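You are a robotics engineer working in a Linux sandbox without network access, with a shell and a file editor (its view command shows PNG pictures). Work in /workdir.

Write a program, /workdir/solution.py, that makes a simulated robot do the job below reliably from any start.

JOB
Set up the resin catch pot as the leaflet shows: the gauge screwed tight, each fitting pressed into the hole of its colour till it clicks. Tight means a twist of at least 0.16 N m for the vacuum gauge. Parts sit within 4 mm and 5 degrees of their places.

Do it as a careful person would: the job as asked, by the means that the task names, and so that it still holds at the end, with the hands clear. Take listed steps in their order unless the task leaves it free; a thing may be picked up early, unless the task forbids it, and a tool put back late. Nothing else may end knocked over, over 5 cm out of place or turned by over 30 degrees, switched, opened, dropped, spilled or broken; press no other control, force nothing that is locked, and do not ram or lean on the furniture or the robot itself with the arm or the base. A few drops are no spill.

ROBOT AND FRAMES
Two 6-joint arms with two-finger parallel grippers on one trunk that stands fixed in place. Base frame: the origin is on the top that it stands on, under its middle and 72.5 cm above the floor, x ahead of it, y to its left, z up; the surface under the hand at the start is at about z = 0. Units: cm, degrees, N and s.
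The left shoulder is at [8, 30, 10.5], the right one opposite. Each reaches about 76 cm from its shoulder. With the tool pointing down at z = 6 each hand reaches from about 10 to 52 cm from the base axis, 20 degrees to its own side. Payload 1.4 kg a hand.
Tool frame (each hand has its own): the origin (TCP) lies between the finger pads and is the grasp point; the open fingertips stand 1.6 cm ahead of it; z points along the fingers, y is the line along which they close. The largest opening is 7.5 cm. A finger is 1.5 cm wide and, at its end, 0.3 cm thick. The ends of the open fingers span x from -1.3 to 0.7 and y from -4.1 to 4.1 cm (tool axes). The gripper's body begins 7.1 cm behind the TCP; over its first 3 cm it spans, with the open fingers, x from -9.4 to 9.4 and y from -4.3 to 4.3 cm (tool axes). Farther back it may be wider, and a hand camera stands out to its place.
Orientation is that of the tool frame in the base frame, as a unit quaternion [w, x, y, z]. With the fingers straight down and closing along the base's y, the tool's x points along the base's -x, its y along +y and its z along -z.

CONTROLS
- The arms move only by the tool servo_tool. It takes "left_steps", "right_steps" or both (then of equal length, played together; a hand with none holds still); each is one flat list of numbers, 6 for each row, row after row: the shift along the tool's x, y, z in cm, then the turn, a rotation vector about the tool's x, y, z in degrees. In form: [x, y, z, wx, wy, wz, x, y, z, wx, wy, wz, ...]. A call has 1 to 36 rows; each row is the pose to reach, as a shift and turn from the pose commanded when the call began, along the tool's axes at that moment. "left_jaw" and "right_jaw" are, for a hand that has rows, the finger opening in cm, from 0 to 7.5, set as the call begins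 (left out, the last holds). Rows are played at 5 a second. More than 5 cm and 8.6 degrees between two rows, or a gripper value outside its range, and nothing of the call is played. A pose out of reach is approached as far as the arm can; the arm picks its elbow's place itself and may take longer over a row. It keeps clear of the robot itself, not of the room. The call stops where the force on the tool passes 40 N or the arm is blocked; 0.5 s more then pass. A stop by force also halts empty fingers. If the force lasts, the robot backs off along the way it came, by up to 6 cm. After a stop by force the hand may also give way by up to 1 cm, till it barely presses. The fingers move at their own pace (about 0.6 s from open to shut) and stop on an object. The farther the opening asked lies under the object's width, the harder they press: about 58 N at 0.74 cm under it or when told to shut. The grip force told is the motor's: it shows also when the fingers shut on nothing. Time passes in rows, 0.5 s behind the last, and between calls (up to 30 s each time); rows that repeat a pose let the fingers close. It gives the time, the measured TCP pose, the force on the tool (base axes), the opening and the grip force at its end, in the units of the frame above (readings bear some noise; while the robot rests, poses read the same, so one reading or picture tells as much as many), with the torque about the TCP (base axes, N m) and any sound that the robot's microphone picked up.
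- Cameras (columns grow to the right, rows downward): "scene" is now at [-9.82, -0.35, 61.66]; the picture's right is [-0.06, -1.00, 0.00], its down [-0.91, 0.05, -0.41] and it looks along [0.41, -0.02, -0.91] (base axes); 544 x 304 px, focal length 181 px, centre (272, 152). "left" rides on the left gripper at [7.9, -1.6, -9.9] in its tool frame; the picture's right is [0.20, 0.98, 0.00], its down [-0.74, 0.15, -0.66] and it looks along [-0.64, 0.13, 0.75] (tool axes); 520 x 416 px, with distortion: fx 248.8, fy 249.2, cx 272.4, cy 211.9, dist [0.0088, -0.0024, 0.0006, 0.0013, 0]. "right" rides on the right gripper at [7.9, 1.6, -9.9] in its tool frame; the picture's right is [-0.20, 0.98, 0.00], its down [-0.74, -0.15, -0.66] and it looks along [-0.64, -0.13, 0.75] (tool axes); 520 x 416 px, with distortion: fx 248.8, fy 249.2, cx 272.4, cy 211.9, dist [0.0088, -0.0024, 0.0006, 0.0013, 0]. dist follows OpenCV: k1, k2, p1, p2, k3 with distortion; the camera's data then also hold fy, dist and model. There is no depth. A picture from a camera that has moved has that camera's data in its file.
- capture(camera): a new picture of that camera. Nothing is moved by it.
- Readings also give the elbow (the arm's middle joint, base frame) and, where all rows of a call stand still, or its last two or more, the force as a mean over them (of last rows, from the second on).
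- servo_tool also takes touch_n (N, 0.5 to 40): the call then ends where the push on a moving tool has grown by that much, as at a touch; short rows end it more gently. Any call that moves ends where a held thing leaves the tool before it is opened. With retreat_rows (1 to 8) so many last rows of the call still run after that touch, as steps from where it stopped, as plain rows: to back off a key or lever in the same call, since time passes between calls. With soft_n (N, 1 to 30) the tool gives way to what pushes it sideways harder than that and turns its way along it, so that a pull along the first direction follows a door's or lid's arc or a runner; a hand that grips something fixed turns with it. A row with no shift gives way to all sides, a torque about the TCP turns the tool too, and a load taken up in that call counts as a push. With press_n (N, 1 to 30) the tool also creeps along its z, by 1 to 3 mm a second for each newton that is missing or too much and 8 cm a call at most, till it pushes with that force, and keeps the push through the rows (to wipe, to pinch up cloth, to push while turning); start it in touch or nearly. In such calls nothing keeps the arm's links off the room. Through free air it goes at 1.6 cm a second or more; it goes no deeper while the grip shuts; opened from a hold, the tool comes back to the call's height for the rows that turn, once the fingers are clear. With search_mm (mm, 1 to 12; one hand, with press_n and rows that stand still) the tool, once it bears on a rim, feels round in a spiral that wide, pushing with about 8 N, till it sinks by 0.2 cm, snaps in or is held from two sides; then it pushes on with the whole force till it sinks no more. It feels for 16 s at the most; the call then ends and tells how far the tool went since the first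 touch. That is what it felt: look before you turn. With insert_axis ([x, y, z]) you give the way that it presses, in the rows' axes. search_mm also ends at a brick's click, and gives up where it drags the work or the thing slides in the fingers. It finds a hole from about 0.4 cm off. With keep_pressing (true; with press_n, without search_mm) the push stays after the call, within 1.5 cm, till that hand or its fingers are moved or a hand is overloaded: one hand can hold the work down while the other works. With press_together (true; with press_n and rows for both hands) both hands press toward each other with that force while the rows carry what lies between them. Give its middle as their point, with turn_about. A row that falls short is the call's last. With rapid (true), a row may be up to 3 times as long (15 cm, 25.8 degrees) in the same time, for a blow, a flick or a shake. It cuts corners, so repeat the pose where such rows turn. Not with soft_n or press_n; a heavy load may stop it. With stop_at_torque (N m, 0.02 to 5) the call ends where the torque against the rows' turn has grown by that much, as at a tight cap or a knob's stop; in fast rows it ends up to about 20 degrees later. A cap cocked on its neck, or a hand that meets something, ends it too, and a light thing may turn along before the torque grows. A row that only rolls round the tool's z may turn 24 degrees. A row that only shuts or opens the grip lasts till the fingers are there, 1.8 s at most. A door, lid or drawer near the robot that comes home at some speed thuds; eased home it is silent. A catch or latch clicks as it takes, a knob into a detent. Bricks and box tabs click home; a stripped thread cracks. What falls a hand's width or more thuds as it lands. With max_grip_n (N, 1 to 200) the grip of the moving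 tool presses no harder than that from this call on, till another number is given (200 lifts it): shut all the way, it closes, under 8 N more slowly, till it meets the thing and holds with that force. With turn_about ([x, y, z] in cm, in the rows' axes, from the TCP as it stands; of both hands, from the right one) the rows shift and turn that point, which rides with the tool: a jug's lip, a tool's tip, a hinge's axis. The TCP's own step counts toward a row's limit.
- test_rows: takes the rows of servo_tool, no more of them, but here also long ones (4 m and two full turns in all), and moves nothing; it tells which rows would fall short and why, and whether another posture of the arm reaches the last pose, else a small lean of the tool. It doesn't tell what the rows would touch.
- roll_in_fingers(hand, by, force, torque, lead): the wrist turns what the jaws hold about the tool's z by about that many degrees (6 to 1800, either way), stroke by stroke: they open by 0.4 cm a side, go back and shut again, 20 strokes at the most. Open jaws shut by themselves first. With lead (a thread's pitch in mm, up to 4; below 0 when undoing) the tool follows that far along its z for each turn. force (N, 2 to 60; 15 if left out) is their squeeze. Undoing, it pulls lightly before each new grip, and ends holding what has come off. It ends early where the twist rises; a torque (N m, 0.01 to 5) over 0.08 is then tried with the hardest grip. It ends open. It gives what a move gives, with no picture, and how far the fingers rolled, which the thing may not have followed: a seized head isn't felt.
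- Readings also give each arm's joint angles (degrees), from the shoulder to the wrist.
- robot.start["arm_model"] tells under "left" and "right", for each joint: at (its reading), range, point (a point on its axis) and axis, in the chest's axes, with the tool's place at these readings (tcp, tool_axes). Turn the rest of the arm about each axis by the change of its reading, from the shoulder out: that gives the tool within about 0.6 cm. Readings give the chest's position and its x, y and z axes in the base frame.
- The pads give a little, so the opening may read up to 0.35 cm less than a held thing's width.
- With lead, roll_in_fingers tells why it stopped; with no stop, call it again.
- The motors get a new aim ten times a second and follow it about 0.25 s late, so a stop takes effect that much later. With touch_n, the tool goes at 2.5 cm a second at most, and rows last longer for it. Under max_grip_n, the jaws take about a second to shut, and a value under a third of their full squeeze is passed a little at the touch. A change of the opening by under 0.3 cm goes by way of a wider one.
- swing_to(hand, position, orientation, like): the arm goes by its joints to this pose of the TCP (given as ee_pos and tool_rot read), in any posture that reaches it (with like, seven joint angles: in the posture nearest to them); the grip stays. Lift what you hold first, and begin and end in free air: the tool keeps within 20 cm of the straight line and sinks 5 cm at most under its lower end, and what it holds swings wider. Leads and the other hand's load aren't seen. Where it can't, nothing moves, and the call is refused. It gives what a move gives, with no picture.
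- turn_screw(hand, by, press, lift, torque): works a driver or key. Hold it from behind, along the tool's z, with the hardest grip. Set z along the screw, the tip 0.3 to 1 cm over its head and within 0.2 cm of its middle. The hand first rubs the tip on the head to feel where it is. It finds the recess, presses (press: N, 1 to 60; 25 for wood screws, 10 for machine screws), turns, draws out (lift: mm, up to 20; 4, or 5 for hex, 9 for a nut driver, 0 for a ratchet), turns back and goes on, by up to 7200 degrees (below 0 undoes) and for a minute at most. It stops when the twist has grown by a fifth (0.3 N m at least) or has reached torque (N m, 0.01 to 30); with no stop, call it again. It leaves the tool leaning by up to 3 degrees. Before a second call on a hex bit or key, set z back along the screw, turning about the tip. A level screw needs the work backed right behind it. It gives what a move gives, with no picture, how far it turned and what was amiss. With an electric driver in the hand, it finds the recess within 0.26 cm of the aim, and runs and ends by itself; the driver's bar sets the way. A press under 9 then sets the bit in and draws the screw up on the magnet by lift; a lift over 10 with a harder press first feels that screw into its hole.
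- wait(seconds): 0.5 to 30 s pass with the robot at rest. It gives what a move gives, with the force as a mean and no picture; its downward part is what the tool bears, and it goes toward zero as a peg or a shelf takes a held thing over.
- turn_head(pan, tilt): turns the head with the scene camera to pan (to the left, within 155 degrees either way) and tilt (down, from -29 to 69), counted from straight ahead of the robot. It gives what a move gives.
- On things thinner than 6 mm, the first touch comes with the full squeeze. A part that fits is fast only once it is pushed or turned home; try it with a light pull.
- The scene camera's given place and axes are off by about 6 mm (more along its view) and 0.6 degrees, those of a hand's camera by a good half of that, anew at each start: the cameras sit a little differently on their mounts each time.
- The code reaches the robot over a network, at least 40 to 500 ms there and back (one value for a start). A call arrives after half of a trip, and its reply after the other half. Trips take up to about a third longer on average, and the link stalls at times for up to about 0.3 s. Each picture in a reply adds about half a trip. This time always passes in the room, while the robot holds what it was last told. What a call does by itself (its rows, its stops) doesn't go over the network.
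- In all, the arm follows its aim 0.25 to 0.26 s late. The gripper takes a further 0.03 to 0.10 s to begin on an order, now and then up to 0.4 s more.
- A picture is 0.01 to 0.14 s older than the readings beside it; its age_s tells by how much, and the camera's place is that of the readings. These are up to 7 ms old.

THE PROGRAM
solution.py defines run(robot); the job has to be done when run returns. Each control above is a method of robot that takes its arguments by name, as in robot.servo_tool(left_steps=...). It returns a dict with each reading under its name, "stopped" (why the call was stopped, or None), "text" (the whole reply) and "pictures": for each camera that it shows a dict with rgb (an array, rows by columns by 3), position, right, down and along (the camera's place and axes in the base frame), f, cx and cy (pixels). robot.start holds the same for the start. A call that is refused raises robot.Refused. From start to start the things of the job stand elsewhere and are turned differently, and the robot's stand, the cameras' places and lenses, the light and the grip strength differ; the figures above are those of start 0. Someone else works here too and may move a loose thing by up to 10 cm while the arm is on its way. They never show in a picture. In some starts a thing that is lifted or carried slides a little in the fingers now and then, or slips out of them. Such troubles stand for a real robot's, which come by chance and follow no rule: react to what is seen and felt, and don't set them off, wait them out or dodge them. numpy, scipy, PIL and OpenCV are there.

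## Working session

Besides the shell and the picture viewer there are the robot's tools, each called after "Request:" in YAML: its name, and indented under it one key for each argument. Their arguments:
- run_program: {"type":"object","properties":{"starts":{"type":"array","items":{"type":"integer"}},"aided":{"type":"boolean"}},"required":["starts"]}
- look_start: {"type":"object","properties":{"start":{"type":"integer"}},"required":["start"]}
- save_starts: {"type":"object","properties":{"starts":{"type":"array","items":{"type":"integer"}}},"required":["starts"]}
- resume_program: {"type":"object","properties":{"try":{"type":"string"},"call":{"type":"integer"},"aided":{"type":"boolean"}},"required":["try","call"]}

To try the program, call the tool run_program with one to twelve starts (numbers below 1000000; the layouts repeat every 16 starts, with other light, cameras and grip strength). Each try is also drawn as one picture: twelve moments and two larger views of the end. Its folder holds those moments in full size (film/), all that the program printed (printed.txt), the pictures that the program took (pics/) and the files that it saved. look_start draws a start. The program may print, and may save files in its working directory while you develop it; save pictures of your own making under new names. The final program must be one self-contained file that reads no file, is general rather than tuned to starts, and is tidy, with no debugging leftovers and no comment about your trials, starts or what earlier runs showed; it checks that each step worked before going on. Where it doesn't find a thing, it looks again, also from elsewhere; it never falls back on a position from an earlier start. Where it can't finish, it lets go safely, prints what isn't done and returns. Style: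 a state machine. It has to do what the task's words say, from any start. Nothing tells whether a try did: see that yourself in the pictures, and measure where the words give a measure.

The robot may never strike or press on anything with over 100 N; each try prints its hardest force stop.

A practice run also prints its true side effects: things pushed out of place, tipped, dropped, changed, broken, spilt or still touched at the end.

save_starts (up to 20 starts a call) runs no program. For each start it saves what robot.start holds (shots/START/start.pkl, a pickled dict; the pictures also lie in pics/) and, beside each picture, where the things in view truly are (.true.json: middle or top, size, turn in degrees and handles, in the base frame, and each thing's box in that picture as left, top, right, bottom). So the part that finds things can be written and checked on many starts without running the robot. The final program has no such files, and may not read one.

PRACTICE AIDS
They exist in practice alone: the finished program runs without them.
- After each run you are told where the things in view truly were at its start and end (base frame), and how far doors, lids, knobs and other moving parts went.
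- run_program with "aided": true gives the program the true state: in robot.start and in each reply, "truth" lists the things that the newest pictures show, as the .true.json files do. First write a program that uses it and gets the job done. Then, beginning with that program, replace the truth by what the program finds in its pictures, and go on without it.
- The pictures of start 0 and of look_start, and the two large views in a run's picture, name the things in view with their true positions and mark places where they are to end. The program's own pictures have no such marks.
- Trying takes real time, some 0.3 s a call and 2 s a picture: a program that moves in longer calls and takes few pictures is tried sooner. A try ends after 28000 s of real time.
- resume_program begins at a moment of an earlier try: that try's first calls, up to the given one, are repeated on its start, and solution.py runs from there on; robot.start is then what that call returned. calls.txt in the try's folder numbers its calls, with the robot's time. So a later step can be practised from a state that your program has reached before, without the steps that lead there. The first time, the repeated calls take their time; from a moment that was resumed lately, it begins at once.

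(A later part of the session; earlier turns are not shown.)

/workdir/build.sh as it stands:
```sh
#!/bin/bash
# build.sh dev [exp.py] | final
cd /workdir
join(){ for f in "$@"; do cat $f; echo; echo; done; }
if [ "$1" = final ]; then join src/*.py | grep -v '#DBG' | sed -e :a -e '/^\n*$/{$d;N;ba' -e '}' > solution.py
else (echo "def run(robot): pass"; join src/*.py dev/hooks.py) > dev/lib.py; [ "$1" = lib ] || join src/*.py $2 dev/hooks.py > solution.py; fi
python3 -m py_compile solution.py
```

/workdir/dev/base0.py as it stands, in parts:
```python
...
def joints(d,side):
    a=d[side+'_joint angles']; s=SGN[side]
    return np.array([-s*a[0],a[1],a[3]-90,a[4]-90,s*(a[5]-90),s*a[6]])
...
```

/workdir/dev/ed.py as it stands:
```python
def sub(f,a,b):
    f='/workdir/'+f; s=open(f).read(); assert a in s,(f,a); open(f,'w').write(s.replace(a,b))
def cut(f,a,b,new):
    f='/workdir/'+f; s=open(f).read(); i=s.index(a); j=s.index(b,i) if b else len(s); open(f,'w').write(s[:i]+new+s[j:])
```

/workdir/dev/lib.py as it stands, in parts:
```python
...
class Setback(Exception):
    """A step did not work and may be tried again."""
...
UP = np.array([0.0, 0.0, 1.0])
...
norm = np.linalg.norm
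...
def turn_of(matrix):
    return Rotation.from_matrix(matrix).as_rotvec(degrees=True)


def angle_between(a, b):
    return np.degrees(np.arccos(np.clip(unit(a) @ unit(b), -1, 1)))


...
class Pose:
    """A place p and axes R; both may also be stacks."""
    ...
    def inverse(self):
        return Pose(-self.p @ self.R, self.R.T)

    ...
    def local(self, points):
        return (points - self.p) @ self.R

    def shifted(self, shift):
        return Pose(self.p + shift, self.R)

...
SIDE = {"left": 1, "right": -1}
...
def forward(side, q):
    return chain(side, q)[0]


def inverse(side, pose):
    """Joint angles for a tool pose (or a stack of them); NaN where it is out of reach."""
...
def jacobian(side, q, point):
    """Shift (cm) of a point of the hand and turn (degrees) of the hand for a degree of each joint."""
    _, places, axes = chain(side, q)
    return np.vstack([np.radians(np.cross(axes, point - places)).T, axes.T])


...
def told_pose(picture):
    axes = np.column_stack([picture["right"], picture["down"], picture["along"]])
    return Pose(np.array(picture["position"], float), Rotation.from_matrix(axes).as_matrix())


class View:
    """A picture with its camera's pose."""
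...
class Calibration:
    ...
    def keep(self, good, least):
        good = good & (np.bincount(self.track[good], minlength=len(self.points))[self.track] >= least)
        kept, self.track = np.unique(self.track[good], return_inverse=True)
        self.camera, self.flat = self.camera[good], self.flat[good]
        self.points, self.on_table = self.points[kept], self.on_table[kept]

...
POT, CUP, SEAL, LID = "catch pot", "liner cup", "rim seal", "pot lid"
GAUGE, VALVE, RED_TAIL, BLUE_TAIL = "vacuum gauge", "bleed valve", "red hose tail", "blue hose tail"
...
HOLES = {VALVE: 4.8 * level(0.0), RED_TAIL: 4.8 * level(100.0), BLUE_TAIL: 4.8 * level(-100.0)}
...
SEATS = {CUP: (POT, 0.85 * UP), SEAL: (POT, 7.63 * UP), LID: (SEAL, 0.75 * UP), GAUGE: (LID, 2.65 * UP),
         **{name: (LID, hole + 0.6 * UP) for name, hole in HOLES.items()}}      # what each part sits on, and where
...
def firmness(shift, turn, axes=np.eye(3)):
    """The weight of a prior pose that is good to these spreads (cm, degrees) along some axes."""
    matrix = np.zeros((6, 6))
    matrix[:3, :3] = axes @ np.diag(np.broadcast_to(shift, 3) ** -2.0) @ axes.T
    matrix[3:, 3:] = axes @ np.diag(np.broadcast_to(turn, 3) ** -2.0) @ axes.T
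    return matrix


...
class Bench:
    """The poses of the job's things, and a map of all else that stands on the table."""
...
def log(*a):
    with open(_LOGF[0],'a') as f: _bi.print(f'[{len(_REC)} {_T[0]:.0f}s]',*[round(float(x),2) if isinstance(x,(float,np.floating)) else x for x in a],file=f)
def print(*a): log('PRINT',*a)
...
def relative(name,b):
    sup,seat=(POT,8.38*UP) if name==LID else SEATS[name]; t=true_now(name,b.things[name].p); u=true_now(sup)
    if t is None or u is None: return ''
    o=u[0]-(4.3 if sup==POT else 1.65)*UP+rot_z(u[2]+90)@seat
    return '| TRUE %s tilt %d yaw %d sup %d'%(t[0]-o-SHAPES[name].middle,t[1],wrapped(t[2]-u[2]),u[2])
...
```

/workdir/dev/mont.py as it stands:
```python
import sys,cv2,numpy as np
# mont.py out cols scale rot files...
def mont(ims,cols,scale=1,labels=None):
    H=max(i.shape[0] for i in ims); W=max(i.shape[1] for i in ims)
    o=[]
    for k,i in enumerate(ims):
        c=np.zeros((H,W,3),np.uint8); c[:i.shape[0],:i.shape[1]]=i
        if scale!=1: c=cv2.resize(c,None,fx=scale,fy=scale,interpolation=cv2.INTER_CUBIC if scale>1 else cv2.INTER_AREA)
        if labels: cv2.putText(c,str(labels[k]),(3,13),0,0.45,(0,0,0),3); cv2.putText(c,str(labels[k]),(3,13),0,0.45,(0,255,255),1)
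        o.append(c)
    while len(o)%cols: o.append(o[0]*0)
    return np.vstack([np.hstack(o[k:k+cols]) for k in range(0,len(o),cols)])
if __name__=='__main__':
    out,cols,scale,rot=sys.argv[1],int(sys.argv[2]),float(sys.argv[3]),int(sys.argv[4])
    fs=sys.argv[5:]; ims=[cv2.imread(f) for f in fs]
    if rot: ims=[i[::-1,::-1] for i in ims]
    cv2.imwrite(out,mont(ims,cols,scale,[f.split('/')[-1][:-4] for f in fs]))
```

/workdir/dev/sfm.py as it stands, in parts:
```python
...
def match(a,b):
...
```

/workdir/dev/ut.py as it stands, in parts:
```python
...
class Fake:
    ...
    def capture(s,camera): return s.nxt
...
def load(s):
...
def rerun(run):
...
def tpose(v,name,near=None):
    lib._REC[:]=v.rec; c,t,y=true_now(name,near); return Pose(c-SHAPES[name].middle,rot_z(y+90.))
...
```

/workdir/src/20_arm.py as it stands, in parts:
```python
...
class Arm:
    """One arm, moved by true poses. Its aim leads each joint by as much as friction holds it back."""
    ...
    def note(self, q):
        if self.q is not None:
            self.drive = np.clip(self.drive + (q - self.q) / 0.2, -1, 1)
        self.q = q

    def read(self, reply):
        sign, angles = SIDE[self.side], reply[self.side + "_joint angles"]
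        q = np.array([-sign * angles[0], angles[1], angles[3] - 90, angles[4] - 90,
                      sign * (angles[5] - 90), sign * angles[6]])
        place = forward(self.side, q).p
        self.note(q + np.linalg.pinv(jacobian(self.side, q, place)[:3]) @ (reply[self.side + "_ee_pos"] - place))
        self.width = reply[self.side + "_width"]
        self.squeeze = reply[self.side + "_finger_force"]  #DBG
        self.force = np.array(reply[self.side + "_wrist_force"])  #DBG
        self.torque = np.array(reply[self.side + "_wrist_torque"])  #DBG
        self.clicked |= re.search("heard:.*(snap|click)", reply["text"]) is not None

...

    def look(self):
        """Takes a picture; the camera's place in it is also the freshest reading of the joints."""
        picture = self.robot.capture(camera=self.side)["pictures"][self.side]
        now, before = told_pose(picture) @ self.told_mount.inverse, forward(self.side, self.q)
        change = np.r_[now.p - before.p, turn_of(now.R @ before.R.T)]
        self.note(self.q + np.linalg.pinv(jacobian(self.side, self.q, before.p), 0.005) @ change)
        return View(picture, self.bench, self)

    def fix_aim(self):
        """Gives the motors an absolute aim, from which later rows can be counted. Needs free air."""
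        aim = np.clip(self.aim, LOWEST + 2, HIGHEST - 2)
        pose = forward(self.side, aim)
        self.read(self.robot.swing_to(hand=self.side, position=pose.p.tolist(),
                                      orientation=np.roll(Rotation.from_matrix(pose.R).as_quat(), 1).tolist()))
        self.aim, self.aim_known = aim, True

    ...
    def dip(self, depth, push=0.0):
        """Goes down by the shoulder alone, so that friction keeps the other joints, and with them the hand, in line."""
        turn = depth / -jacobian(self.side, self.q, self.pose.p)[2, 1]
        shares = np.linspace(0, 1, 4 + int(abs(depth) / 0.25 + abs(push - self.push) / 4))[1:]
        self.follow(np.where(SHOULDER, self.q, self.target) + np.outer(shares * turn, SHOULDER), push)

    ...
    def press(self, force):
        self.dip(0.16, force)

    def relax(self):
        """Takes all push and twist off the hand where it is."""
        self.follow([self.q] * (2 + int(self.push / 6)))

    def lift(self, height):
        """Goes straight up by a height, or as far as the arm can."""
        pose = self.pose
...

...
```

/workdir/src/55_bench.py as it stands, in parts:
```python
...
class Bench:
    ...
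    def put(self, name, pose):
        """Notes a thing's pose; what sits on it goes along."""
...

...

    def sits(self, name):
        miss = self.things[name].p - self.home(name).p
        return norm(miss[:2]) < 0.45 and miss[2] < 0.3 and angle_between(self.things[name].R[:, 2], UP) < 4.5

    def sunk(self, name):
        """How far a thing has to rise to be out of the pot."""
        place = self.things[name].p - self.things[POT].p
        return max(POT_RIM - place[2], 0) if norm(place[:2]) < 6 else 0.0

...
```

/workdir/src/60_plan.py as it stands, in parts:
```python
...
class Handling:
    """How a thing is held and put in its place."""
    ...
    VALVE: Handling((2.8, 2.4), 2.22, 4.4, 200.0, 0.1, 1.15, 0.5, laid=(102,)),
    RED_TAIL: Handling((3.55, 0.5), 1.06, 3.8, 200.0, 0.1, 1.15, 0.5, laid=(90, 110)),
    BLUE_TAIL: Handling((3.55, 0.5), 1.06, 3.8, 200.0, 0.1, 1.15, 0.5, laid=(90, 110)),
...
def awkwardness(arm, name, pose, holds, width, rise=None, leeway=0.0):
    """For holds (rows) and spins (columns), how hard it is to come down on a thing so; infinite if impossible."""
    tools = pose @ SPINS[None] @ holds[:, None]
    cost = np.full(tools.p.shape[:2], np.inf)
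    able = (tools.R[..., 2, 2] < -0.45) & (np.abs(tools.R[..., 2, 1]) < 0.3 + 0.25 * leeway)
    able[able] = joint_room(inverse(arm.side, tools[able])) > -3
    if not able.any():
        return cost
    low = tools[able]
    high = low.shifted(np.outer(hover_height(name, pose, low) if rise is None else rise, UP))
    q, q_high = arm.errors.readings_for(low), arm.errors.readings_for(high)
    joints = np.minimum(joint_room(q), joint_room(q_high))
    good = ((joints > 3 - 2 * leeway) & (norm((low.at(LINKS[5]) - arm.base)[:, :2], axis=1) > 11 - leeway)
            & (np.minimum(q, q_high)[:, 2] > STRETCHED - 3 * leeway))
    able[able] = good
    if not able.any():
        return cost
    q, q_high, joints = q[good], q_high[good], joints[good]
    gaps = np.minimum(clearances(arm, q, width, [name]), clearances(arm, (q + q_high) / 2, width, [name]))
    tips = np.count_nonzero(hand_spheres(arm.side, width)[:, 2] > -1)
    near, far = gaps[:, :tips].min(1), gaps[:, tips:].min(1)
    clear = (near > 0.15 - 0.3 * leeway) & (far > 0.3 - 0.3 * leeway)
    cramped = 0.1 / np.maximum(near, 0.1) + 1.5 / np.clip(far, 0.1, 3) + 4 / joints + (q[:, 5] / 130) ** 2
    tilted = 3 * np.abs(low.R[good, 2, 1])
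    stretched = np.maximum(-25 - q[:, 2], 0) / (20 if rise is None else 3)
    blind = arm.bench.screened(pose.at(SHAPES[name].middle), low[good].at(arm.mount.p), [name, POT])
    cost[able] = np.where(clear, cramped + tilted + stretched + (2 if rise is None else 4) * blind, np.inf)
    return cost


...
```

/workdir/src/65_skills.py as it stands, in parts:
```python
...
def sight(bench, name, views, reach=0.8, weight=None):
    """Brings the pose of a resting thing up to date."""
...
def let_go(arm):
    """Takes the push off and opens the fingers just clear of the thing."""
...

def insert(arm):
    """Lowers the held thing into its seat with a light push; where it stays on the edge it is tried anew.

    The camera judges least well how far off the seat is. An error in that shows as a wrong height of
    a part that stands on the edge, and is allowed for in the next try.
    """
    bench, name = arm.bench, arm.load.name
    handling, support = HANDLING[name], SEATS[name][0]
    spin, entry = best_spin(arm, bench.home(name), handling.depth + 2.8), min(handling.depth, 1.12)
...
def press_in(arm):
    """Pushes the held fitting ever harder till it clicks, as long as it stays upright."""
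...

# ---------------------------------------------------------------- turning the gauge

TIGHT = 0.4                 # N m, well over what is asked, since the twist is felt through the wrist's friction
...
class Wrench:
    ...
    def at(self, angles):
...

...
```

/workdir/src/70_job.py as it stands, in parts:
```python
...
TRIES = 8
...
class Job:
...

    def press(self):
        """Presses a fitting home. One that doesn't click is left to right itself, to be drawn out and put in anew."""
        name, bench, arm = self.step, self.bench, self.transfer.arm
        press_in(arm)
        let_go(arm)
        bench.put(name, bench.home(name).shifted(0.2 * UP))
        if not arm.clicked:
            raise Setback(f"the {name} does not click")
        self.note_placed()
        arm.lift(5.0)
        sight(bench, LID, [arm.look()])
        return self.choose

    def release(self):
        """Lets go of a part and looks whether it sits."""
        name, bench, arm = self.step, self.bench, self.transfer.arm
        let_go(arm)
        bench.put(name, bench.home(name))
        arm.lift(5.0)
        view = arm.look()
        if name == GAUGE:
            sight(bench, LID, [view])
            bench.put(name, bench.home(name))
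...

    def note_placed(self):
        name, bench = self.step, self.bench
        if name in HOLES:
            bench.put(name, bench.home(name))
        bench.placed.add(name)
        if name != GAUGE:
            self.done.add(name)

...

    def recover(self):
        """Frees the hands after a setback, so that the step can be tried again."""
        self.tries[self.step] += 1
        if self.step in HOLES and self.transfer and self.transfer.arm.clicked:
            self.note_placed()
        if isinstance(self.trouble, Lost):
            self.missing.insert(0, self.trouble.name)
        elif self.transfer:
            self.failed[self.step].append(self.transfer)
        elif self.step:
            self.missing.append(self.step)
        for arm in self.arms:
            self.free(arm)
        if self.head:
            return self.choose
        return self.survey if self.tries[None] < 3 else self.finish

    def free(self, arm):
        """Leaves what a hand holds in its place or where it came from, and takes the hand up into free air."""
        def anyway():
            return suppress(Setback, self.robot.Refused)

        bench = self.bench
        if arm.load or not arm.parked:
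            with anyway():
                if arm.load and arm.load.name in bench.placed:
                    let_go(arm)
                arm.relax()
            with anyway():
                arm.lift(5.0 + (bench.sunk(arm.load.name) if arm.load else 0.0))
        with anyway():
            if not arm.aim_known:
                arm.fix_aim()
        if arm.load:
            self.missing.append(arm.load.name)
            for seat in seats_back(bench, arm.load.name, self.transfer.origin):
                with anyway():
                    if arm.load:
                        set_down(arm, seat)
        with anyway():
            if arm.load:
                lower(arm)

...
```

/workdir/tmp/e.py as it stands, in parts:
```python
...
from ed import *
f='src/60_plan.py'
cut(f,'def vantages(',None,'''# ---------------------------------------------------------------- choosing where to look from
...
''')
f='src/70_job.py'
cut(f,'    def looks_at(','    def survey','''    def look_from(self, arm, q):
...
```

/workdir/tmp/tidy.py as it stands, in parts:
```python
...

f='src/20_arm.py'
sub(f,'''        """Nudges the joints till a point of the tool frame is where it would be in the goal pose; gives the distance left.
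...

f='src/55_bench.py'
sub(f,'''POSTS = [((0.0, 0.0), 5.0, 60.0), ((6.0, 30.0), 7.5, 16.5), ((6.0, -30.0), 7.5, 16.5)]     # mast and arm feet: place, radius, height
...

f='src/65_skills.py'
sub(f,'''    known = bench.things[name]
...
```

```bash
cd /workdir && cat dev/sv.py; sed -n 150,244p src/40_shapes.py; sed -n 72,110p src/30_view.py; sed -n 40,120p dev/ut.py
```

```text
# caches calibrated views (all captures) of logged full runs -> tmp/v_RUN.pkl
from ut import *
import os
lib.log=lambda *a:0
for run in sys.argv[1:]:
    D='/workdir/runs/'+run
    if 'calibration' not in open(D+'/log.txt').read(): continue
    start,rec=pickle.load(open(D+'/rec.pkl','rb')); K=pickle.load(open(D+'/keep.pkl','rb'))
    arms,V=replay_views(D); b=arms[0].bench; n=[v.side for v in V].index(None)+1
    b.chart_room(V[:n],Calibration(V[:n],arms).solve()); b.set_heights(K['heights']); b.things={k:Pose(*p) for k,p in K['things'].items()}
    lib._FR[:]=K['frame']
    for v,i in zip(V,[i for i,r in enumerate(rec) if r[0]=='capture']):
        v.i=i+1; v.__dict__.pop('tints',0); v.__dict__.pop('cues',0); lib._REC[:]=rec[:i+1]
        v.truth={k:true_now(k) for k in (POT,GAUGE,LID,SEAL,CUP,VALVE)}
    for v in V[n:]:
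        if v.side: v.place(arms[v.side=='right'])
        else: v.pose=V[n-1].pose
    pickle.dump((b,V,n),open(f'/workdir/tmp/v_{run}.pkl','wb'))
# ---------------------------------------------------------------- fitting a thing's pose to pictures

def best_peaks(strength, offsets, worth):
    """For each row the place and height of the peak that is worth most."""
    before, middle, after = strength[:, :-2], strength[:, 1:-1], strength[:, 2:]
    peaks = middle * (middle >= before) * (middle > after)
    best = np.arange(len(peaks)), worth(peaks).argmax(1)
    fine = 0.25 * (after - before)[best] / np.maximum((2 * middle - before - after)[best], 1e-6)
    return offsets[best[1]] + np.clip(fine, -0.25, 0.25), peaks[best]


def nearest_edges(view, pixels, normals, cues, reach):
    """For each pixel the offset, along its normal, of the best edge within reach, and that edge's strength.

    Colour bleeds in the pictures, so an edge is found by its cue but placed by the plain values.
    """
    steps = np.arange(-reach - 1, reach + 1.1, 0.5)
    line, offsets = pixels[:, None] + normals[:, None] * steps[:, None], steps[2:-2]
    strength = np.zeros((len(pixels), len(steps) - 2))
    for cue in np.unique(cues):
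        values = sample(view.cues[cue], line[cues == cue])
        fall = values[:, :-2] - values[:, 2:]
        strength[cues == cue] = norm(fall, axis=2) if cue == ANY else np.maximum(fall, 0)
    nearness = np.exp(-0.6 * (offsets / reach) ** 2)
    rough, found = best_peaks(strength, offsets, lambda peaks: peaks / (peaks + 0.25) * nearness)
    values = sample(view.cues[-1], line)
    sharp, contrast = best_peaks(norm(values[:, :-2] - values[:, 2:], axis=2), offsets,
                                 lambda peaks: peaks * (np.abs(offsets - rough[:, None]) < 1.5))
    return np.where(contrast > 5, sharp, rough), found


def firmness(shift, turn, axes=np.eye(3)):
    """The weight of a prior pose that is good to these spreads (cm, degrees) along some axes."""
    matrix = np.zeros((6, 6))
    matrix[:3, :3] = axes @ np.diag(np.broadcast_to(shift, 3) ** -2.0) @ axes.T
    matrix[3:, 3:] = axes @ np.diag(np.broadcast_to(turn, 3) ** -2.0) @ axes.T
    return matrix


ON_ITS_AXIS = firmness((0.03, 0.03, 0.5), (0.3, 0.3, 0.01))


def resting(name, pose, shift):
    """The weight of a prior pose for a thing that can only slide and turn on its support."""
    can_turn = name == LID or abs(pose.R[2, 2]) < 0.9
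    return firmness((shift, shift, 0.06), (0.1, 0.1, 25 if can_turn else 0.01))


def pinched(name, tool, pose):
    """The weight of a prior pose for a thing that can only slide down between the fingers and swivel in them."""
    closing, to_pads = np.outer(tool.R[:, 1], tool.R[:, 1]), np.eye(6)
    to_pads[:3, 3:] = -np.radians(skew(tool.at([0, 0, 0.5]) - pose.p))
    doubt = block_diag(0.02 ** 2 * np.eye(3) + 0.15 ** 2 * np.outer(UP, UP) + 0.05 ** 2 * closing,
                       0.3 ** 2 * np.eye(3) + (name == LID) * 3.0 ** 2 * np.outer(UP, UP) + 0.6 ** 2 * closing)
    return to_pads.T @ np.linalg.inv(doubt) @ to_pads


def fit_pose(shape, views, prior, weight, reach=0.6, start=None, squash=np.eye(3)):
    """Moves a thing till its edges lie on those of the views; gives the pose and, by view, the share of edges found.

    The first view is the reference: the others may be off by a small shift. Blur may make the
    thing look a little larger or smaller in each. The share is NaN where the thing is not in sight.
    """
    pose, slips, shares = start or prior, np.zeros((len(views), 3)), np.full(len(views), np.nan)
    for stage, part in enumerate((1.0, 1.0, 0.6, 0.4, 0.25, 0.15, 0.0, 0.0)):
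        if stage % 3 == 0:
            edges = [shape.edges(view, pose) for view in views]
        size = 6 + 3 * len(views)
        matrix, pull = np.zeros((size, size)), np.zeros(size)
        matrix[:6, :6], pull[:6] = weight, weight @ np.r_[prior.p - pose.p, turn_of(prior.R @ pose.R.T)]
        for index, (view, (points, normals, cues)) in enumerate(zip(views, edges)):
            scale, own = view.scale(pose.at(shape.middle)), slice(6 + 3 * index, 9 + 3 * index)
            matrix[own, own] = np.diag(np.array(2 * [0.4 + 0.07 * scale if index else 0.01] + [0.6]) ** -2)
            pull[own] = -matrix[own, own] @ slips[index]
            shares[index] = np.nan
            if len(points) < 16:
                continue
            levers = (points - shape.middle) @ pose.R.T @ squash + pose.R @ shape.middle
            pixels = view.project(pose.p + levers)
            by_shift = np.column_stack([(normals * (view.project(pose.p + levers + nudge) - pixels)).sum(1) / 0.01
                                        for nudge in 0.01 * np.eye(3)])
            slope = np.zeros((len(points), size))
            slope[:, :6] = np.hstack([by_shift, np.radians(np.cross(levers, by_shift))])
            outward = pixels - pixels.mean(0)
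            slope[:, own] = np.column_stack([normals, (normals * outward).sum(1) / norm(outward, axis=1).mean()])
            span = max(2.0, np.round(reach * part * scale))
            expected = pixels + (slope[:, own] @ slips[index])[:, None] * normals
            miss, strength = nearest_edges(view, expected, normals, cues, span)
            trust = min(1.0, scale / 12) * strength / (strength + 0.08) / (1 + (miss / (0.3 * span)) ** 2) / 0.6 ** 2
            matrix += slope.T @ (trust[:, None] * slope)
            pull += slope.T @ (trust * miss)
            shares[index] = np.mean(np.minimum(strength / 0.07, 1) ** 2 / (1 + (miss / (0.7 + 0.03 * scale)) ** 4))
        step = np.linalg.solve(matrix, pull)
        pose, slips = Pose(pose.p + step[:3], rotation(step[3:6]) @ pose.R), slips + step[6:].reshape(-1, 3)
    return pose, shares / shape.legible
    def hides(self, points, name):
        """Which points of a thing lie behind the robot or another thing, or before a ring of their own colour."""
        far = norm(points - self.pose.p, axis=1, keepdims=True)
        rays = ((points - self.pose.p) / far)[:, None]
        before = points[:, None] - rays * np.minimum(np.arange(0.2, 15, 0.3), far)[..., None]
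        hidden = (self.bench.from_things(before, [name], 0.5) < 0.05).any(1)
        hidden |= (self.bench.from_fixtures(before) < -0.3).any(1)
        if name in HOLES and LID in self.bench.placed:
            hole = self.bench.things[LID].at(HOLES[name] + LID_FACE * UP)
            hidden |= norm(self.on_level(self.project(points), hole[2]) - hole, axis=1) < 1.55
        if self.side:
            steps = np.arange(6.5, 20, 0.3)
            inside = in_gripper(self.tool.local(self.pose.p + rays * steps[:, None]), self.width, 0.12)
            hidden |= (inside & (steps < far + 0.3)).any(1)
        else:
            hidden |= (norm(np.cross(rays, self.limbs - self.pose.p), axis=-1) < 7).any(1)
        return hidden

    def frames(self, pixels, margin=2):
        return ((pixels >= margin) & (pixels <= self.size - 1 - margin)).all(-1)


def table_grid(step, height=0.0):
    """Points of the work area at a height, rows along x and columns along y."""
    x, y = np.meshgrid(np.arange(*AREA[0], step), np.arange(*AREA[1], step), indexing="ij")
    return np.stack([x, y, np.full_like(x, height)], -1)


def sample(image, pixels):
    """Values of an image at a two-dimensional array of pixels."""
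    return cv2.remap(image, pixels.astype(np.float32), None, cv2.INTER_LINEAR, borderMode=cv2.BORDER_REPLICATE)


def features(view, table):
    """SIFT features off the dark gripper, as ideal image coordinates and descriptors.

    The faint pattern of the table is searched in a bird's-eye view, where it looks alike from all sides.
    """
    grey = cv2.cvtColor(view.rgb, cv2.COLOR_RGB2GRAY)
def load(s):
    arms,V,P,T,(r,o)=pickle.load(open(f'/workdir/cache/{s}.pkl','rb'))
    for L in T.values():
        for t in L:
            z=r*(t['centre'][0]+1j*t['centre'][1])+o; t['c']=np.array([z.real,z.imag,t['centre'][2]]); t['yaw']+=np.degrees(np.angle(r))
    def red(t):
        return np.median([sample(v.rgb,v.project(t['c'])[None,None])[0,0]@[1.,0,-1] for v in V if v.frames(v.project(t['c']))])
    tl=sorted(T['hose tail'],key=red); T[BLUE_TAIL],T[RED_TAIL]=[tl[0]],[tl[1]]
    return arms,V,P,T
def rerun(run):
    "views of a cached-calibration run, with the truth at each"
    s=run.split('start')[-1].split('_')[0]; run='/workdir/runs/'+run; arms,V=replay_views(run); K=pickle.load(open(run+'/keep.pkl','rb'))
    if 'values' in K:
        b=Bench(); b.balance=K['balance']; b.set_heights(K['heights']); vals=K['values']; lib._FR[:]=K.get('frame',[1,0])
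    else:
        A,_,_,_,fr=pickle.load(open(f'/workdir/cache/{s}.pkl','rb')); b=pickle.load(open(f'/workdir/cache/b{s}.pkl','rb')); lib._FR[:]=fr; vals=[a.errors.values for a in A]
    for a,c in zip(arms,vals): a.errors.values=c; a.bench=b
    rec=pickle.load(open(run+'/rec.pkl','rb'))[1]; idx=[i for i,r in enumerate(rec) if r[0]=='capture']
    for v,i in zip(V,idx):
        v.bench=b; v.rec=rec[:i+1]
        if v.side: v.place(arms[v.side=='right'])
    return arms,{i+1:v for v,i in zip(V,idx)},b
def tpose(v,name,near=None):
    lib._REC[:]=v.rec; c,t,y=true_now(name,near); return Pose(c-SHAPES[name].middle,rot_z(y+90.))
def held_cases(pats):
    "in-hand views with the prior and the true middle/tilt"
    for run in sorted(sum([glob.glob('/workdir/runs/'+a) for a in pats],[])):
        r=run.split('/')[-1]; arms,V,b=rerun(r); K=pickle.load(open(run+'/keep.pkl','rb'))
        for i,name,p,R in K.get('held',[]):
            v=V[i]; prior=v.tool@Pose(p,R); lib._REC[:]=v.rec[-1:]; t=true_now(name,prior.p)
            if t: yield r,i,name,v,prior,t
def from_pics(run):
    "survey of an unlogged run, rebuilt from its saved pictures; gives bench and views by number"
    def pic(f): return dict(json.load(open(f[:-4]+'.json')),rgb=cv2.imread(f)[...,::-1])
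    D=f'/workdir/runs/{run}/pics/'; start=pickle.load(open(glob.glob('/workdir/runs/*_start'+run.split('start')[-1]+'/rec.pkl')[0],'rb'))[0]
    b=Bench(); arms={s:Arm(Fake(start),s,b) for s in SIDE}; V={}; head=None
    for f in sorted(glob.glob(D+'*.png'))[3:]:
        n,c=f[len(D):-4].split('_'); p=pic(f)
        if c=='scene':
            for a in arms.values(): a.q=PARKED*a.mirror
            v=View(p,b); v.pose=head or v.pose
        else:
            a=arms[c]; a.note(inverse(c,told_pose(p)@a.told_mount.inverse)); a.width=7.5 if head else .3; v=View(p,b,a)
        V[int(n)]=v
        if c=='scene' and not head:
            views=list(V.values()); L=lib.log; lib.log=lambda *a:0
            b.chart_room(views,Calibration(views,list(arms.values())).solve()); head=v.pose
            [b.find(n,views) for n in MARKS]; b.chart_clutter(views); lib.log=L
    return b,V
```

```bash
cd /workdir && python3 - <<'E'
import sys; sys.path.insert(0,'dev')
from ed import *
cut('src/20_arm.py','    def look(self):','    def fix_aim','''    def look(self):
        """Takes a picture with the hand at rest; the camera's place in it is the freshest reading of the joints."""
        for _ in range(3):
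            picture = self.robot.capture(camera=self.side)["pictures"][self.side]
            now, before = told_pose(picture) @ self.told_mount.inverse, forward(self.side, self.q)
            change = np.r_[now.p - before.p, turn_of(now.R @ before.R.T)]
            self.note(self.q + np.linalg.pinv(jacobian(self.side, self.q, before.p), 0.005) @ change)
            if norm(change[:3]) < 0.25:
                break
            log("moved while looking", change)  #DBG
        return View(picture, self.bench, self)

''')
sub('src/60_plan.py','''    stretched = np.maximum(-25 - q[:, 2], 0) / (20 if rise is None else 3)
''','''    straight = np.maximum(-25 - q[:, 2], 0)
    stretched = (straight / 12) ** 2 if rise is None else straight / 3
''')
sub('src/60_plan.py','Handling((3.55, 0.5)','Handling((3.65, 0.5)')
sub('src/65_skills.py','''def insert(arm):''','''def may_be_fast(arm):
    """Whether the hand holds a fitting so deep in its hole that it may have clicked unheard, between two calls."""
    if not arm.load or arm.load.name not in HOLES:
        return False
    miss = (arm.pose @ arm.load.pose).p - arm.bench.home(arm.load.name).p
    return norm(miss[:2]) < 0.7 and miss[2] < 0.6


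def insert(arm):''')
sub('src/65_skills.py','''        arm.relax()
        arm.dip(miss[2] - entry - 0.6)
''','''        arm.relax()
        if arm.clicked or may_be_fast(arm):
            return
        arm.dip(miss[2] - entry - 0.6)
''')
sub('src/65_skills.py','''# ---------------------------------------------------------------- turning the gauge
''','''def seen_to_sit(bench, name, view):
    """Whether a view shows that a part, which has been left at its seat, sits there."""
    if name not in (SEAL, LID):
        sight(bench, SEATS[name][0], [view])
    home = bench.home(name)
    bench.put(name, home.shifted((name in HOLES) * 0.4 * UP))
    pose = sight(bench, name, [view], 0.8, firmness((0.05, 0.05, 0.4), (0.3, 0.3, 10 if name == LID else 0.01)))
    miss = pose.p - home.p
    log("placed", name, miss, angle_between(pose.R[:, 2], UP), relative(name, bench))  #DBG
    return norm(miss[:2]) < 0.45 and miss[2] < 0.3 and angle_between(pose.R[:, 2], UP) < 4.5


# ---------------------------------------------------------------- turning the gauge
''')
cut('src/55_bench.py','    def sits(self','    def sunk','')
cut('src/70_job.py','    def press(self):','    def note_placed','''    def press(self):
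        press_in(self.transfer.arm)
        return self.release

    def release(self):
        arm = self.transfer.arm
        let_go(arm)
        self.bench.put(self.step, self.bench.home(self.step))
        arm.lift(5.0)
        return self.inspect

    def inspect(self):
        """Looks whether a part sits, unless it has been heard to click. If not, it is taken out and put in anew."""
        arm = self.transfer.arm
        if arm.clicked:
            sight(self.bench, LID, [arm.look()])
        elif not seen_to_sit(self.bench, self.step, arm.look()):
            raise Setback(f"the {self.step} does not sit in its place")
        self.note_placed()
        return self.choose

''')
cut('src/70_job.py','    def recover(self):','    def free(','''    def recover(self):
        """Frees the hands after a setback, so that the step can be tried again."""
        self.tries[self.step] += 1
        unsure = any(may_be_fast(arm) for arm in self.arms)
        if self.step in HOLES and self.transfer and self.transfer.arm.clicked:
            self.note_placed()
        if isinstance(self.trouble, Lost):
            self.missing.insert(0, self.trouble.name)
        elif self.transfer:
            self.failed[self.step].append(self.transfer)
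        elif self.step:
            self.missing.append(self.step)
        for arm in self.arms:
            self.free(arm)
        if self.head:
            return self.inspect if unsure else self.choose
        return self.survey if self.tries[None] < 3 else self.finish

''')
sub('src/70_job.py','''                if arm.load and arm.load.name in bench.placed:
''','''                if arm.load and (arm.load.name in bench.placed or may_be_fast(arm)):
''')
E
./build.sh dev; grep -n "clicked" src/*.py; cat > dev/t24.py <<'E'
import sys; sys.path.insert(0,'dev')
from ut import *
import re
np.set_printoptions(precision=2,suppress=True,linewidth=200)
lib.log=lambda *a:0
for run in sorted(glob.glob('runs/'+sys.argv[1]+'/keep.pkl')):
    r=run.split('/')[1]; arms,V,b=rerun(r); L=open(f'runs/{r}/log.txt').read().splitlines(); cases=[]; cur=None
    for l in L:
        m=re.match(r'\[(\d+) ',l)
        if not m: continue
        i=int(m[1])
        if 'placed liner cup' in l: cases.append((i,CUP))
        if 'STATE press' in l: cur=l.split('STATE press ')[1]
        if 'SETBACK' in l: cur=None
        if cur and 'sight pot lid' in l: cases.append((i,cur)); cur=None
    o=[]; done=[]
    for i,name in cases:
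        v=V[i]; res=[]
        for low in (0,0.55):
            b.things={}; b.placed=set(); b.things[POT]=tpose(v,POT)
            if name!=CUP:
                for n in [CUP,SEAL,LID,GAUGE]: b.things[n]=tpose(v,n); b.placed.add(n)
                for n in done: b.things[n]=b.home(n); b.placed.add(n)
            b.things[name]=b.home(name); old=SEATS[name]; SEATS[name]=(old[0],old[1]-low*UP)
            try: seen_to_sit(b,name,v); res.append('%.2f'%(b.things[name].p-b.home(name).p)[2])
            except Lost as e: res.append('LOST'+e.name[-3:])
            SEATS[name]=old
        if name!=CUP: done.append(name)
        o.append(name[:3]+' '+'/'.join(res))
    print(r,*o,sep=' | ')
E
export OMP_NUM_THREADS=1 OPENBLAS_NUM_THREADS=1; (python3 dev/t24.py '02[013]_*' > tmp/o1.txt 2>&1 &  python3 dev/t24.py '02[46]_*' > tmp/o2.txt 2>&1; wait); cat tmp/o1.txt tmp/o2.txt
```

```text
src/20_arm.py:36:        self.clicked = False
src/20_arm.py:59:        self.clicked |= re.search("heard:.*(snap|click)", reply["text"]) is not None
src/65_skills.py:139:    """Whether the hand holds a fitting so deep in its hole that it may have clicked unheard, between two calls."""
src/65_skills.py:175:            if arm.clicked:
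src/65_skills.py:188:        if arm.clicked or may_be_fast(arm):
src/65_skills.py:198:        if arm.clicked or norm((arm.pose.p - start.p)[:2]) > 0.45:
src/70_job.py:127:        arm.clicked = False
src/70_job.py:164:        if arm.clicked:
src/70_job.py:203:        if self.step in HOLES and self.transfer and self.transfer.arm.clicked:
020_start14 | lin -0.07/0.46 | ble -0.09/0.45 | blu -0.01/0.53 | red 0.04/0.58
020_start15 | lin 0.04/0.58 | ble -0.13/0.40 | blu -0.01/0.51 | red 0.04/0.57
020_start2 | lin 0.08/0.62 | ble -0.08/0.47 | blu 0.08/0.63 | red 0.02/0.57
020_start3 | lin -0.03/0.56 | ble -0.09/0.45 | blu 0.02/0.55 | red 0.03/0.57
020_start4 | lin 0.11/0.67 | ble -0.14/0.39 | blu 0.08/0.62 | red -0.02/0.50
020_start6 | lin -0.14/0.39 | ble -0.16/0.38 | blu -0.03/0.49 | red 0.03/0.57
021_start16 | lin 0.16/0.71 | ble -0.05/0.48 | blu 0.10/0.64 | red 0.08/0.62
021_start21 | lin 0.06/0.64 | ble 0.09/0.44 | blu -0.02/0.51 | red 0.04/0.58
021_start24 | lin -0.20/0.33 | ble 0.01/0.55 | blu 0.00/0.53 | red 0.05/0.59
021_start25 | lin -0.14/0.40 | ble -0.09/0.44 | blu 0.10/0.64 | red -0.01/0.53
021_start27 | lin 0.05/0.62 | ble -0.11/0.41 | blu 0.01/0.54 | red 0.03/0.57
021_start29 | lin 0.11/0.65 | ble -0.06/0.48 | blu 0.04/0.57 | red 0.04/0.57
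021_start33 | lin -0.03/0.51 | ble -0.08/0.46 | blu 0.11/0.64 | red 0.02/0.56
021_start39 | lin 0.11/0.70 | ble LOSTlve/0.40 | blu 0.09/0.63 | red -0.01/0.52
023_start116 | lin 0.12/0.69 | ble -0.10/0.43 | blu 0.11/0.64 | red -0.07/0.46
023_start119 | lin -0.06/0.52 | ble -0.07/0.40 | blu 0.09/0.63 | red -0.02/0.52
024_start120 | lin -0.18/0.36 | ble -0.02/0.52 | blu -0.02/0.50 | red 0.05/0.59
024_start121 | lin 0.01/0.55 | ble -0.06/0.47 | blu 0.10/0.64 | red 0.05/0.59
024_start122 | lin 0.14/0.64 | ble -0.13/0.41 | blu -0.01/0.50 | red -0.05/0.49
024_start123 | lin -0.10/0.45 | ble 0.01/0.54 | blu -0.06/0.46 | red -0.05/0.46
024_start124 | lin 0.17/0.72 | ble -0.00/0.53 | blu -0.02/0.51 | red -0.04/0.48
024_start125 | lin 0.13/0.67 | ble -0.05/0.49 | blu 0.05/0.60 | red 0.06/0.60
024_start126 | lin 0.04/0.58 | ble 0.07/0.62 | blu 0.02/0.56 | red 0.07/0.61
024_start127 | lin 0.22/0.67 | ble -0.13/0.40 | blu -0.06/0.45 | red 0.03/0.57
026_start122 | lin 0.18/0.71 | lin 0.15/0.67 | lin 0.00/0.57 | ble -0.14/0.40 | blu -0.07/0.45 | red -0.05/0.48
026_start129 | lin 0.05/0.59 | ble -0.02/0.51 | blu 0.09/0.63 | red 0.03/0.57
026_start130 | lin -0.08/0.45 | ble -0.09/0.45 | blu 0.11/0.65 | red 0.07/0.61
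026_start131 | lin 0.04/0.51 | ble -0.09/0.45 | blu -0.02/0.51 | red 0.04/0.57
026_start132 | lin 0.13/0.68 | ble -0.13/0.40 | blu 0.09/0.63 | red -0.00/0.52
026_start133 | lin 0.13/0.68 | ble -0.01/0.47 | blu -0.02/0.51 | red 0.04/0.58
026_start134 | lin -0.16/0.41 | ble -0.14/0.40 | blu 0.03/0.56 | red 0.08/0.61
026_start137 | lin -0.03/0.56 | ble -0.07/0.46
026_start138 | lin 0.13/0.71 | lin 0.16/0.77 | lin 0.10/0.69 | ble -0.10/0.44 | blu 0.09/0.62 | red 0.01/0.55
026_start141 | lin 0.04/0.62 | ble -0.10/0.44 | blu -0.03/0.50 | red 0.05/0.60
```

```bash
cd /workdir && python3 - <<'E'
import sys; sys.path.insert(0,'dev')
from ed import *
sub('src/70_job.py','''        if arm.clicked:
            sight(''','''        if self.step in HOLES and arm.clicked:
            sight(''')
sub('src/70_job.py','''unsure = any(''','''unsure = self.tries[self.step] <= TRIES and any(''')
E
./build.sh dev; cat > dev/t25.py <<'E'
import sys; sys.path.insert(0,'dev')
from ut import *
np.set_printoptions(precision=2,suppress=True,linewidth=200)
for r,i,name in (('024_start122',642,RED_TAIL),('024_start122',645,RED_TAIL),('024_start122',653,RED_TAIL),('026_start138',563,RED_TAIL)):
    arms,V,b=rerun(r); v=V[i]
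    b.things={}; b.placed=set(); b.things[POT]=tpose(v,POT)
    for n in [CUP,SEAL,LID,GAUGE]: b.things[n]=tpose(v,n); b.placed.add(n)
    for n in (VALVE,BLUE_TAIL): b.things[n]=b.home(n); b.placed.add(n)
    b.things[name]=b.home(name)
    try: print(seen_to_sit(b,name,v))
    except Lost as e: print(e)
E
python3 dev/t25.py
```

```text
moved while looking [ 0.26 -0.   -0.05  0.18 -0.12  0.05]
moved while looking [-0.36  0.49 -0.7   1.32  1.33 -0.06]
moved while looking [-0.33  0.44 -1.08  1.53  1.58 -0.  ]
moved while looking [ 0.23  0.04 -0.17  0.15 -0.07 -0.03]
moved while looking [ 0.28  0.02  0.12 -0.09 -0.25 -0.03]
moved while looking [ 0.24  0.03 -0.08  0.2  -0.05 -0.06]
moved while looking [ 0.25  0.   -0.06  0.15 -0.05 -0.  ]
moved while looking [ 0.25  0.01 -0.07  0.15 -0.08  0.01]
moved while looking [ 0.26 -0.05 -0.1   0.18 -0.16 -0.06]
sight pot lid [-0.06  0.05 -0.03] [-0.02  0.04 -0.15] [0.92] | true-mine [ 0.06 -0.05  0.03] tilt 0/0
sight red hose tail [ 0.04  0.   -0.02] [-0.01  0.08  0.  ] [0.08] | true-mine [-2.41  1.48 -0.57] tilt 90/0
sight red hose tail [-0.31 -0.04 -0.87] [ 0.11 -0.8  -0.  ] [0.36] | true-mine [-2.02  1.52  0.29] tilt 90/1
the red hose tail is not where it was
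moved while looking [ 0.26 -0.   -0.05  0.18 -0.12  0.05]
moved while looking [-0.36  0.49 -0.7   1.32  1.33 -0.06]
moved while looking [-0.33  0.44 -1.08  1.53  1.58 -0.  ]
moved while looking [ 0.23  0.04 -0.17  0.15 -0.07 -0.03]
moved while looking [ 0.28  0.02  0.12 -0.09 -0.25 -0.03]
moved while looking [ 0.24  0.03 -0.08  0.2  -0.05 -0.06]
moved while looking [ 0.25  0.   -0.06  0.15 -0.05 -0.  ]
moved while looking [ 0.25  0.01 -0.07  0.15 -0.08  0.01]
moved while looking [ 0.26 -0.05 -0.1   0.18 -0.16 -0.06]
sight pot lid [-0.01 -0.01  0.  ] [-0.03  0.01 -0.32] [0.9] | true-mine [ 0.01  0.01 -0.  ] tilt 0/0
sight red hose tail [-0.09 -0.01 -0.41] [ 0.03 -0.22 -0.  ] [0.03] | true-mine [-2.33  1.55 -0.22] tilt 90/0
sight red hose tail [-0.5  -0.04 -0.9 ] [ 0.11 -1.25 -0.  ] [0.23] | true-mine [-1.87  1.59  0.28] tilt 90/1
the red hose tail is not where it was
moved while looking [ 0.26 -0.   -0.05  0.18 -0.12  0.05]
moved while looking [-0.36  0.49 -0.7   1.32  1.33 -0.06]
moved while looking [-0.33  0.44 -1.08  1.53  1.58 -0.  ]
moved while looking [ 0.23  0.04 -0.17  0.15 -0.07 -0.03]
moved while looking [ 0.28  0.02  0.12 -0.09 -0.25 -0.03]
moved while looking [ 0.24  0.03 -0.08  0.2  -0.05 -0.06]
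moved while looking [ 0.25  0.   -0.06  0.15 -0.05 -0.  ]
moved while looking [ 0.25  0.01 -0.07  0.15 -0.08  0.01]
moved while looking [ 0.26 -0.05 -0.1   0.18 -0.16 -0.06]
sight pot lid [ 0.1   0.21 -0.04] [-0.05  0.03  0.11] [0.75] | true-mine [-0.1  -0.21  0.04] tilt 0/0
sight red hose tail [ 0.02  0.   -0.44] [-0.01  0.05  0.  ] [0.] | true-mine [-2.61  0.8  -0.14] tilt 90/0
sight red hose tail [ 0.01  0.01 -0.85] [-0.03  0.02 -0.  ] [0.] | true-mine [-2.6   0.79  0.27] tilt 90/0
the red hose tail is not where it was
sight pot lid [ 0.07  0.07 -0.01] [-0.06 -0.04 -0.42] [0.84] | true-mine [-0.07 -0.07  0.01] tilt 0/0
sight red hose tail [-0.01  0.01 -0.33] [ 0.02 -0.06 -0.  ] [0.92] | true-mine [-0.12 -0.11 -0.08] tilt 0/0
placed red hose tail [-0.01  0.01  0.07] 0.06111867590342348 | TRUE [-0.03 -0.05  0.  ] tilt 0 yaw 141 sup -123
True
```

```bash
cd /workdir && for n in seal lid gauge; do echo -n "$n: "; grep -h "placed .*$n " runs/02[01346]_*/log.txt | sed 's/.*placed [a-z ]*\[ *//; s/\].*//' | awk '{print $3}' | sort -g | sed -n '1p;2p;$p' | tr '\n' ' '; done; echo; cat > dev/t26.py <<'E'
import sys; sys.path.insert(0,'dev')
from ut import *
np.set_printoptions(precision=2,suppress=True,linewidth=200)
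for run in sorted(glob.glob('runs/026_*/rec.pkl')):
    st,R=pickle.load(open(run,'rb'))
    f=Fake(st); B=Bench(); arms={s:Arm(f,s,B) for s in SIDE}; D={s:[] for s in SIDE}; E={s:[] for s in SIDE}
    for i,(n,k,d) in enumerate(R):
        if isinstance(d,str): continue
        if n=='capture':
            s=k['camera']
            if s!='scene':
                a=arms[s]; x=forward(s,a.q).inverse@told_pose(d['pictures'][s])@a.told_mount.inverse; D[s].append(np.r_[x.p,turn_of(x.R)])
                T=Pose(np.array(last[s+'_ee_pos']),Rotation.from_quat(np.roll(last[s+'_tool_rot'],-1)).as_matrix()).inverse@told_pose(d['pictures'][s]); E[s].append(T.p)
        else: [a.read(d) for a in arms.values()]; last=d
    for s in SIDE: print(run[5:-8],s[0],len(D[s]),np.mean(D[s],0),np.std(D[s],0),np.mean(E[s],0),arms[s].told_mount.p)
E
python3 dev/t26.py
```

```text
seal: -0.15 -0.15 0.47 lid: -0.23 -0.19 0.12 gauge: 0.05 0.05 0.13 
026_start122 l 66 [0.08 0.09 0.05 0.02 0.11 0.02] [0.04 0.05 0.02 0.04 0.06 0.04] [ 7.85 -1.64 -9.83] [ 7.79 -1.74 -9.86]
026_start122 r 37 [-0.01 -0.03  0.03  0.05  0.07 -0.01] [0.06 0.05 0.03 0.07 0.05 0.05] [ 7.87  1.66 -9.98] [  7.89   1.69 -10.01]
026_start129 l 68 [0.01 0.05 0.02 0.   0.   0.03] [0.04 0.05 0.02 0.03 0.03 0.04] [ 7.85 -1.63 -9.85] [ 7.84 -1.68 -9.87]
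026_start129 r 33 [-0.05 -0.02  0.03  0.04  0.01 -0.02] [0.04 0.04 0.03 0.03 0.03 0.04] [ 7.87  1.67 -9.97] [  7.92   1.68 -10.  ]
026_start130 l 62 [0.03 0.08 0.05 0.02 0.01 0.03] [0.04 0.04 0.02 0.04 0.04 0.05] [ 7.87 -1.63 -9.86] [ 7.84 -1.71 -9.91]
026_start130 r 50 [-0.06 -0.03 -0.01 -0.01 -0.05 -0.03] [0.04 0.04 0.02 0.05 0.05 0.03] [ 7.88  1.67 -9.97] [ 7.93  1.69 -9.98]
026_start131 l 62 [ 0.02  0.01  0.01 -0.03 -0.    0.01] [0.03 0.04 0.02 0.03 0.03 0.03] [ 7.86 -1.64 -9.87] [ 7.85 -1.65 -9.89]
026_start131 r 21 [-0.04 -0.01 -0.   -0.07 -0.01  0.01] [0.04 0.03 0.01 0.04 0.03 0.04] [ 7.88  1.66 -9.97] [ 7.92  1.67 -9.97]
026_start132 l 72 [ 0.03  0.08  0.01 -0.05  0.03  0.05] [0.04 0.05 0.02 0.05 0.04 0.04] [ 7.87 -1.63 -9.86] [ 7.84 -1.71 -9.88]
026_start132 r 21 [-0.03 -0.03  0.04  0.06  0.01  0.02] [0.05 0.04 0.02 0.05 0.05 0.05] [ 7.89  1.65 -9.98] [  7.92   1.68 -10.03]
026_start133 l 43 [ 0.03 -0.03 -0.03 -0.09  0.01 -0.05] [0.04 0.05 0.02 0.05 0.03 0.03] [ 7.97 -1.62 -9.91] [ 7.94 -1.56 -9.88]
026_start133 r 38 [-0.    0.02  0.01 -0.03 -0.01  0.  ] [0.03 0.03 0.02 0.04 0.05 0.05] [ 7.9   1.61 -9.99] [  7.9    1.59 -10.  ]
026_start134 l 60 [ 0.02 -0.06 -0.    0.05  0.04 -0.05] [0.05 0.06 0.03 0.04 0.05 0.04] [ 7.98 -1.61 -9.89] [ 7.96 -1.55 -9.89]
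026_start134 r 21 [ 0.02  0.03 -0.    0.06 -0.03  0.07] [0.03 0.03 0.02 0.04 0.04 0.04] [  7.9    1.61 -10.  ] [  7.88   1.56 -10.01]
026_start137 l 95 [-0.02  0.04 -0.02 -0.01 -0.03  0.02] [0.06 0.06 0.04 0.04 0.04 0.04] [ 7.92 -1.69 -9.87] [ 7.93 -1.72 -9.86]
026_start137 r 53 [ 0.03 -0.03  0.05 -0.06  0.05 -0.  ] [0.08 0.04 0.1  0.05 0.19 0.05] [ 7.85  1.64 -9.96] [  7.83   1.68 -10.  ]
026_start138 l 60 [-0.05  0.02 -0.02 -0.09 -0.08  0.  ] [0.05 0.05 0.03 0.04 0.05 0.04] [ 7.9  -1.72 -9.86] [ 7.94 -1.73 -9.85]
026_start138 r 60 [ 0.03 -0.07  0.04 -0.04  0.09  0.02] [0.05 0.05 0.02 0.05 0.06 0.05] [ 7.85  1.63 -9.97] [  7.84   1.7  -10.  ]
026_start141 l 67 [ 0.07 -0.1  -0.01  0.02  0.03 -0.  ] [0.07 0.06 0.03 0.03 0.04 0.04] [ 7.97 -1.58 -9.89] [ 7.9  -1.49 -9.87]
026_start141 r 32 [-0.01  0.03 -0.02  0.01 -0.01 -0.01] [0.03 0.03 0.02 0.03 0.03 0.03] [  7.9    1.61 -10.01] [ 7.9   1.58 -9.99]
```

```bash
cd /workdir && python3 - <<'E'
import sys; sys.path.insert(0,'dev')
from ed import *
sub('src/20_arm.py','''            if norm(change[:3]) < 0.25:
                break
''','''            if norm(change[:3]) < 0.35:
                self.bias += 0.15 * before.local(now.p)
                break
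''')
sub('src/20_arm.py','''        place = forward(self.side, q).p
        self.note(q + np.linalg.pinv(jacobian(self.side, q, place)[:3]) @ (reply[self.side + "_ee_pos"] - place))
''','''        place = forward(self.side, q).at(-self.bias)
        self.note(q + np.linalg.pinv(jacobian(self.side, q, place)[:3]) @ (reply[self.side + "_ee_pos"] - place))
''')
sub('src/20_arm.py','''        self.clicked = False
''','''        self.bias = np.zeros(3)         # from the tool's place as it is read to its place as the camera's data have it
        self.clicked = False
''')
sub('src/65_skills.py','miss[2] < 0.3 and angle_between(pose','-0.4 < miss[2] < 0.3 and angle_between(pose')
E
./build.sh dev; sed -i 's/a=arms\[s\]; x=forward/a=arms[s]; f.nxt=d; x=forward/; s/E\[s\].append(T.p)/E[s].append(T.p); a.look()/; s/np.mean(D\[s\],0),np.std(D\[s\],0),.*/np.mean(D[s][11:],0),np.std(D[s][11:],0))/' dev/t26.py; python3 dev/t26.py | head -12; cat dev/replay.py
```

```text
026_start122 l 66 [-0.    0.    0.    0.12 -0.04  0.1 ] [0.02 0.05 0.02 0.06 0.07 0.06]
026_start122 r 37 [ 0.    0.01  0.    0.02  0.1  -0.03] [0.06 0.04 0.02 0.07 0.05 0.04]
026_start129 l 68 [-0.    0.    0.    0.05 -0.02  0.07] [0.03 0.04 0.02 0.04 0.05 0.05]
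026_start129 r 33 [-0.01  0.01  0.    0.02  0.09 -0.01] [0.03 0.03 0.03 0.03 0.04 0.06]
026_start130 l 62 [-0.    0.    0.    0.12 -0.04  0.06] [0.03 0.04 0.03 0.06 0.04 0.06]
026_start130 r 50 [-0.   -0.   -0.   -0.04  0.06 -0.04] [0.04 0.03 0.02 0.05 0.06 0.08]
026_start131 l 62 [-0.   -0.   -0.   -0.01 -0.04  0.02] [0.03 0.04 0.02 0.04 0.04 0.03]
026_start131 r 21 [-0.01  0.01 -0.   -0.07  0.06  0.02] [0.03 0.02 0.02 0.03 0.02 0.03]
026_start132 l 72 [-0.    0.   -0.    0.03 -0.02  0.11] [0.04 0.05 0.02 0.06 0.06 0.07]
026_start132 r 21 [-0.    0.01  0.   -0.02  0.03 -0.03] [0.05 0.02 0.01 0.05 0.06 0.03]
026_start133 l 43 [ 0.01  0.01 -0.   -0.12 -0.04 -0.08] [0.02 0.04 0.02 0.05 0.03 0.05]
026_start133 r 38 [-0.01 -0.01 -0.   -0.01 -0.02  0.  ] [0.03 0.02 0.02 0.03 0.05 0.04]
# replays a recorded run through solution.py (final build) and compares the calls
import sys,pickle,importlib.util,numpy as np,time
sp=importlib.util.spec_from_file_location('sol','/workdir/solution.py'); sol=importlib.util.module_from_spec(sp); sys.modules['sol']=sol; sp.loader.exec_module(sol)
class Diverged(BaseException): pass
class R:
    class Refused(Exception): pass
    def __init__(s,run): s.start,s.rec=pickle.load(open(f'/workdir/runs/{run}/rec.pkl','rb')); s.i=0; s.worst=0
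    def __getattr__(s,n):
        def g(**k):
            m,kk,d=s.rec[s.i]; s.i+=1
            if m!=n or set(k)!=set(kk): raise Diverged(s.i,m,n)
            for a in k:
                if isinstance(k[a],str): ok=k[a]==kk[a]
                else:
                    ok=np.shape(k[a])==np.shape(kk[a])
                    if ok: e=np.abs(np.subtract(k[a],kk[a])).max(); s.worst=max(s.worst,e); ok=e<.05
                if not ok: raise Diverged(s.i,n,a,s.worst)
            if isinstance(d,str): raise s.Refused(d)
            return d
        return g
for run in sys.argv[1:]:
    r=R(run); t=time.time()
    try: sol.run(r); print(run,'same',r.i,len(r.rec),r.worst,'%.0fs'%(time.time()-t))
    except Diverged as e: print(run,'DIVERGED',e,len(r.rec))
```

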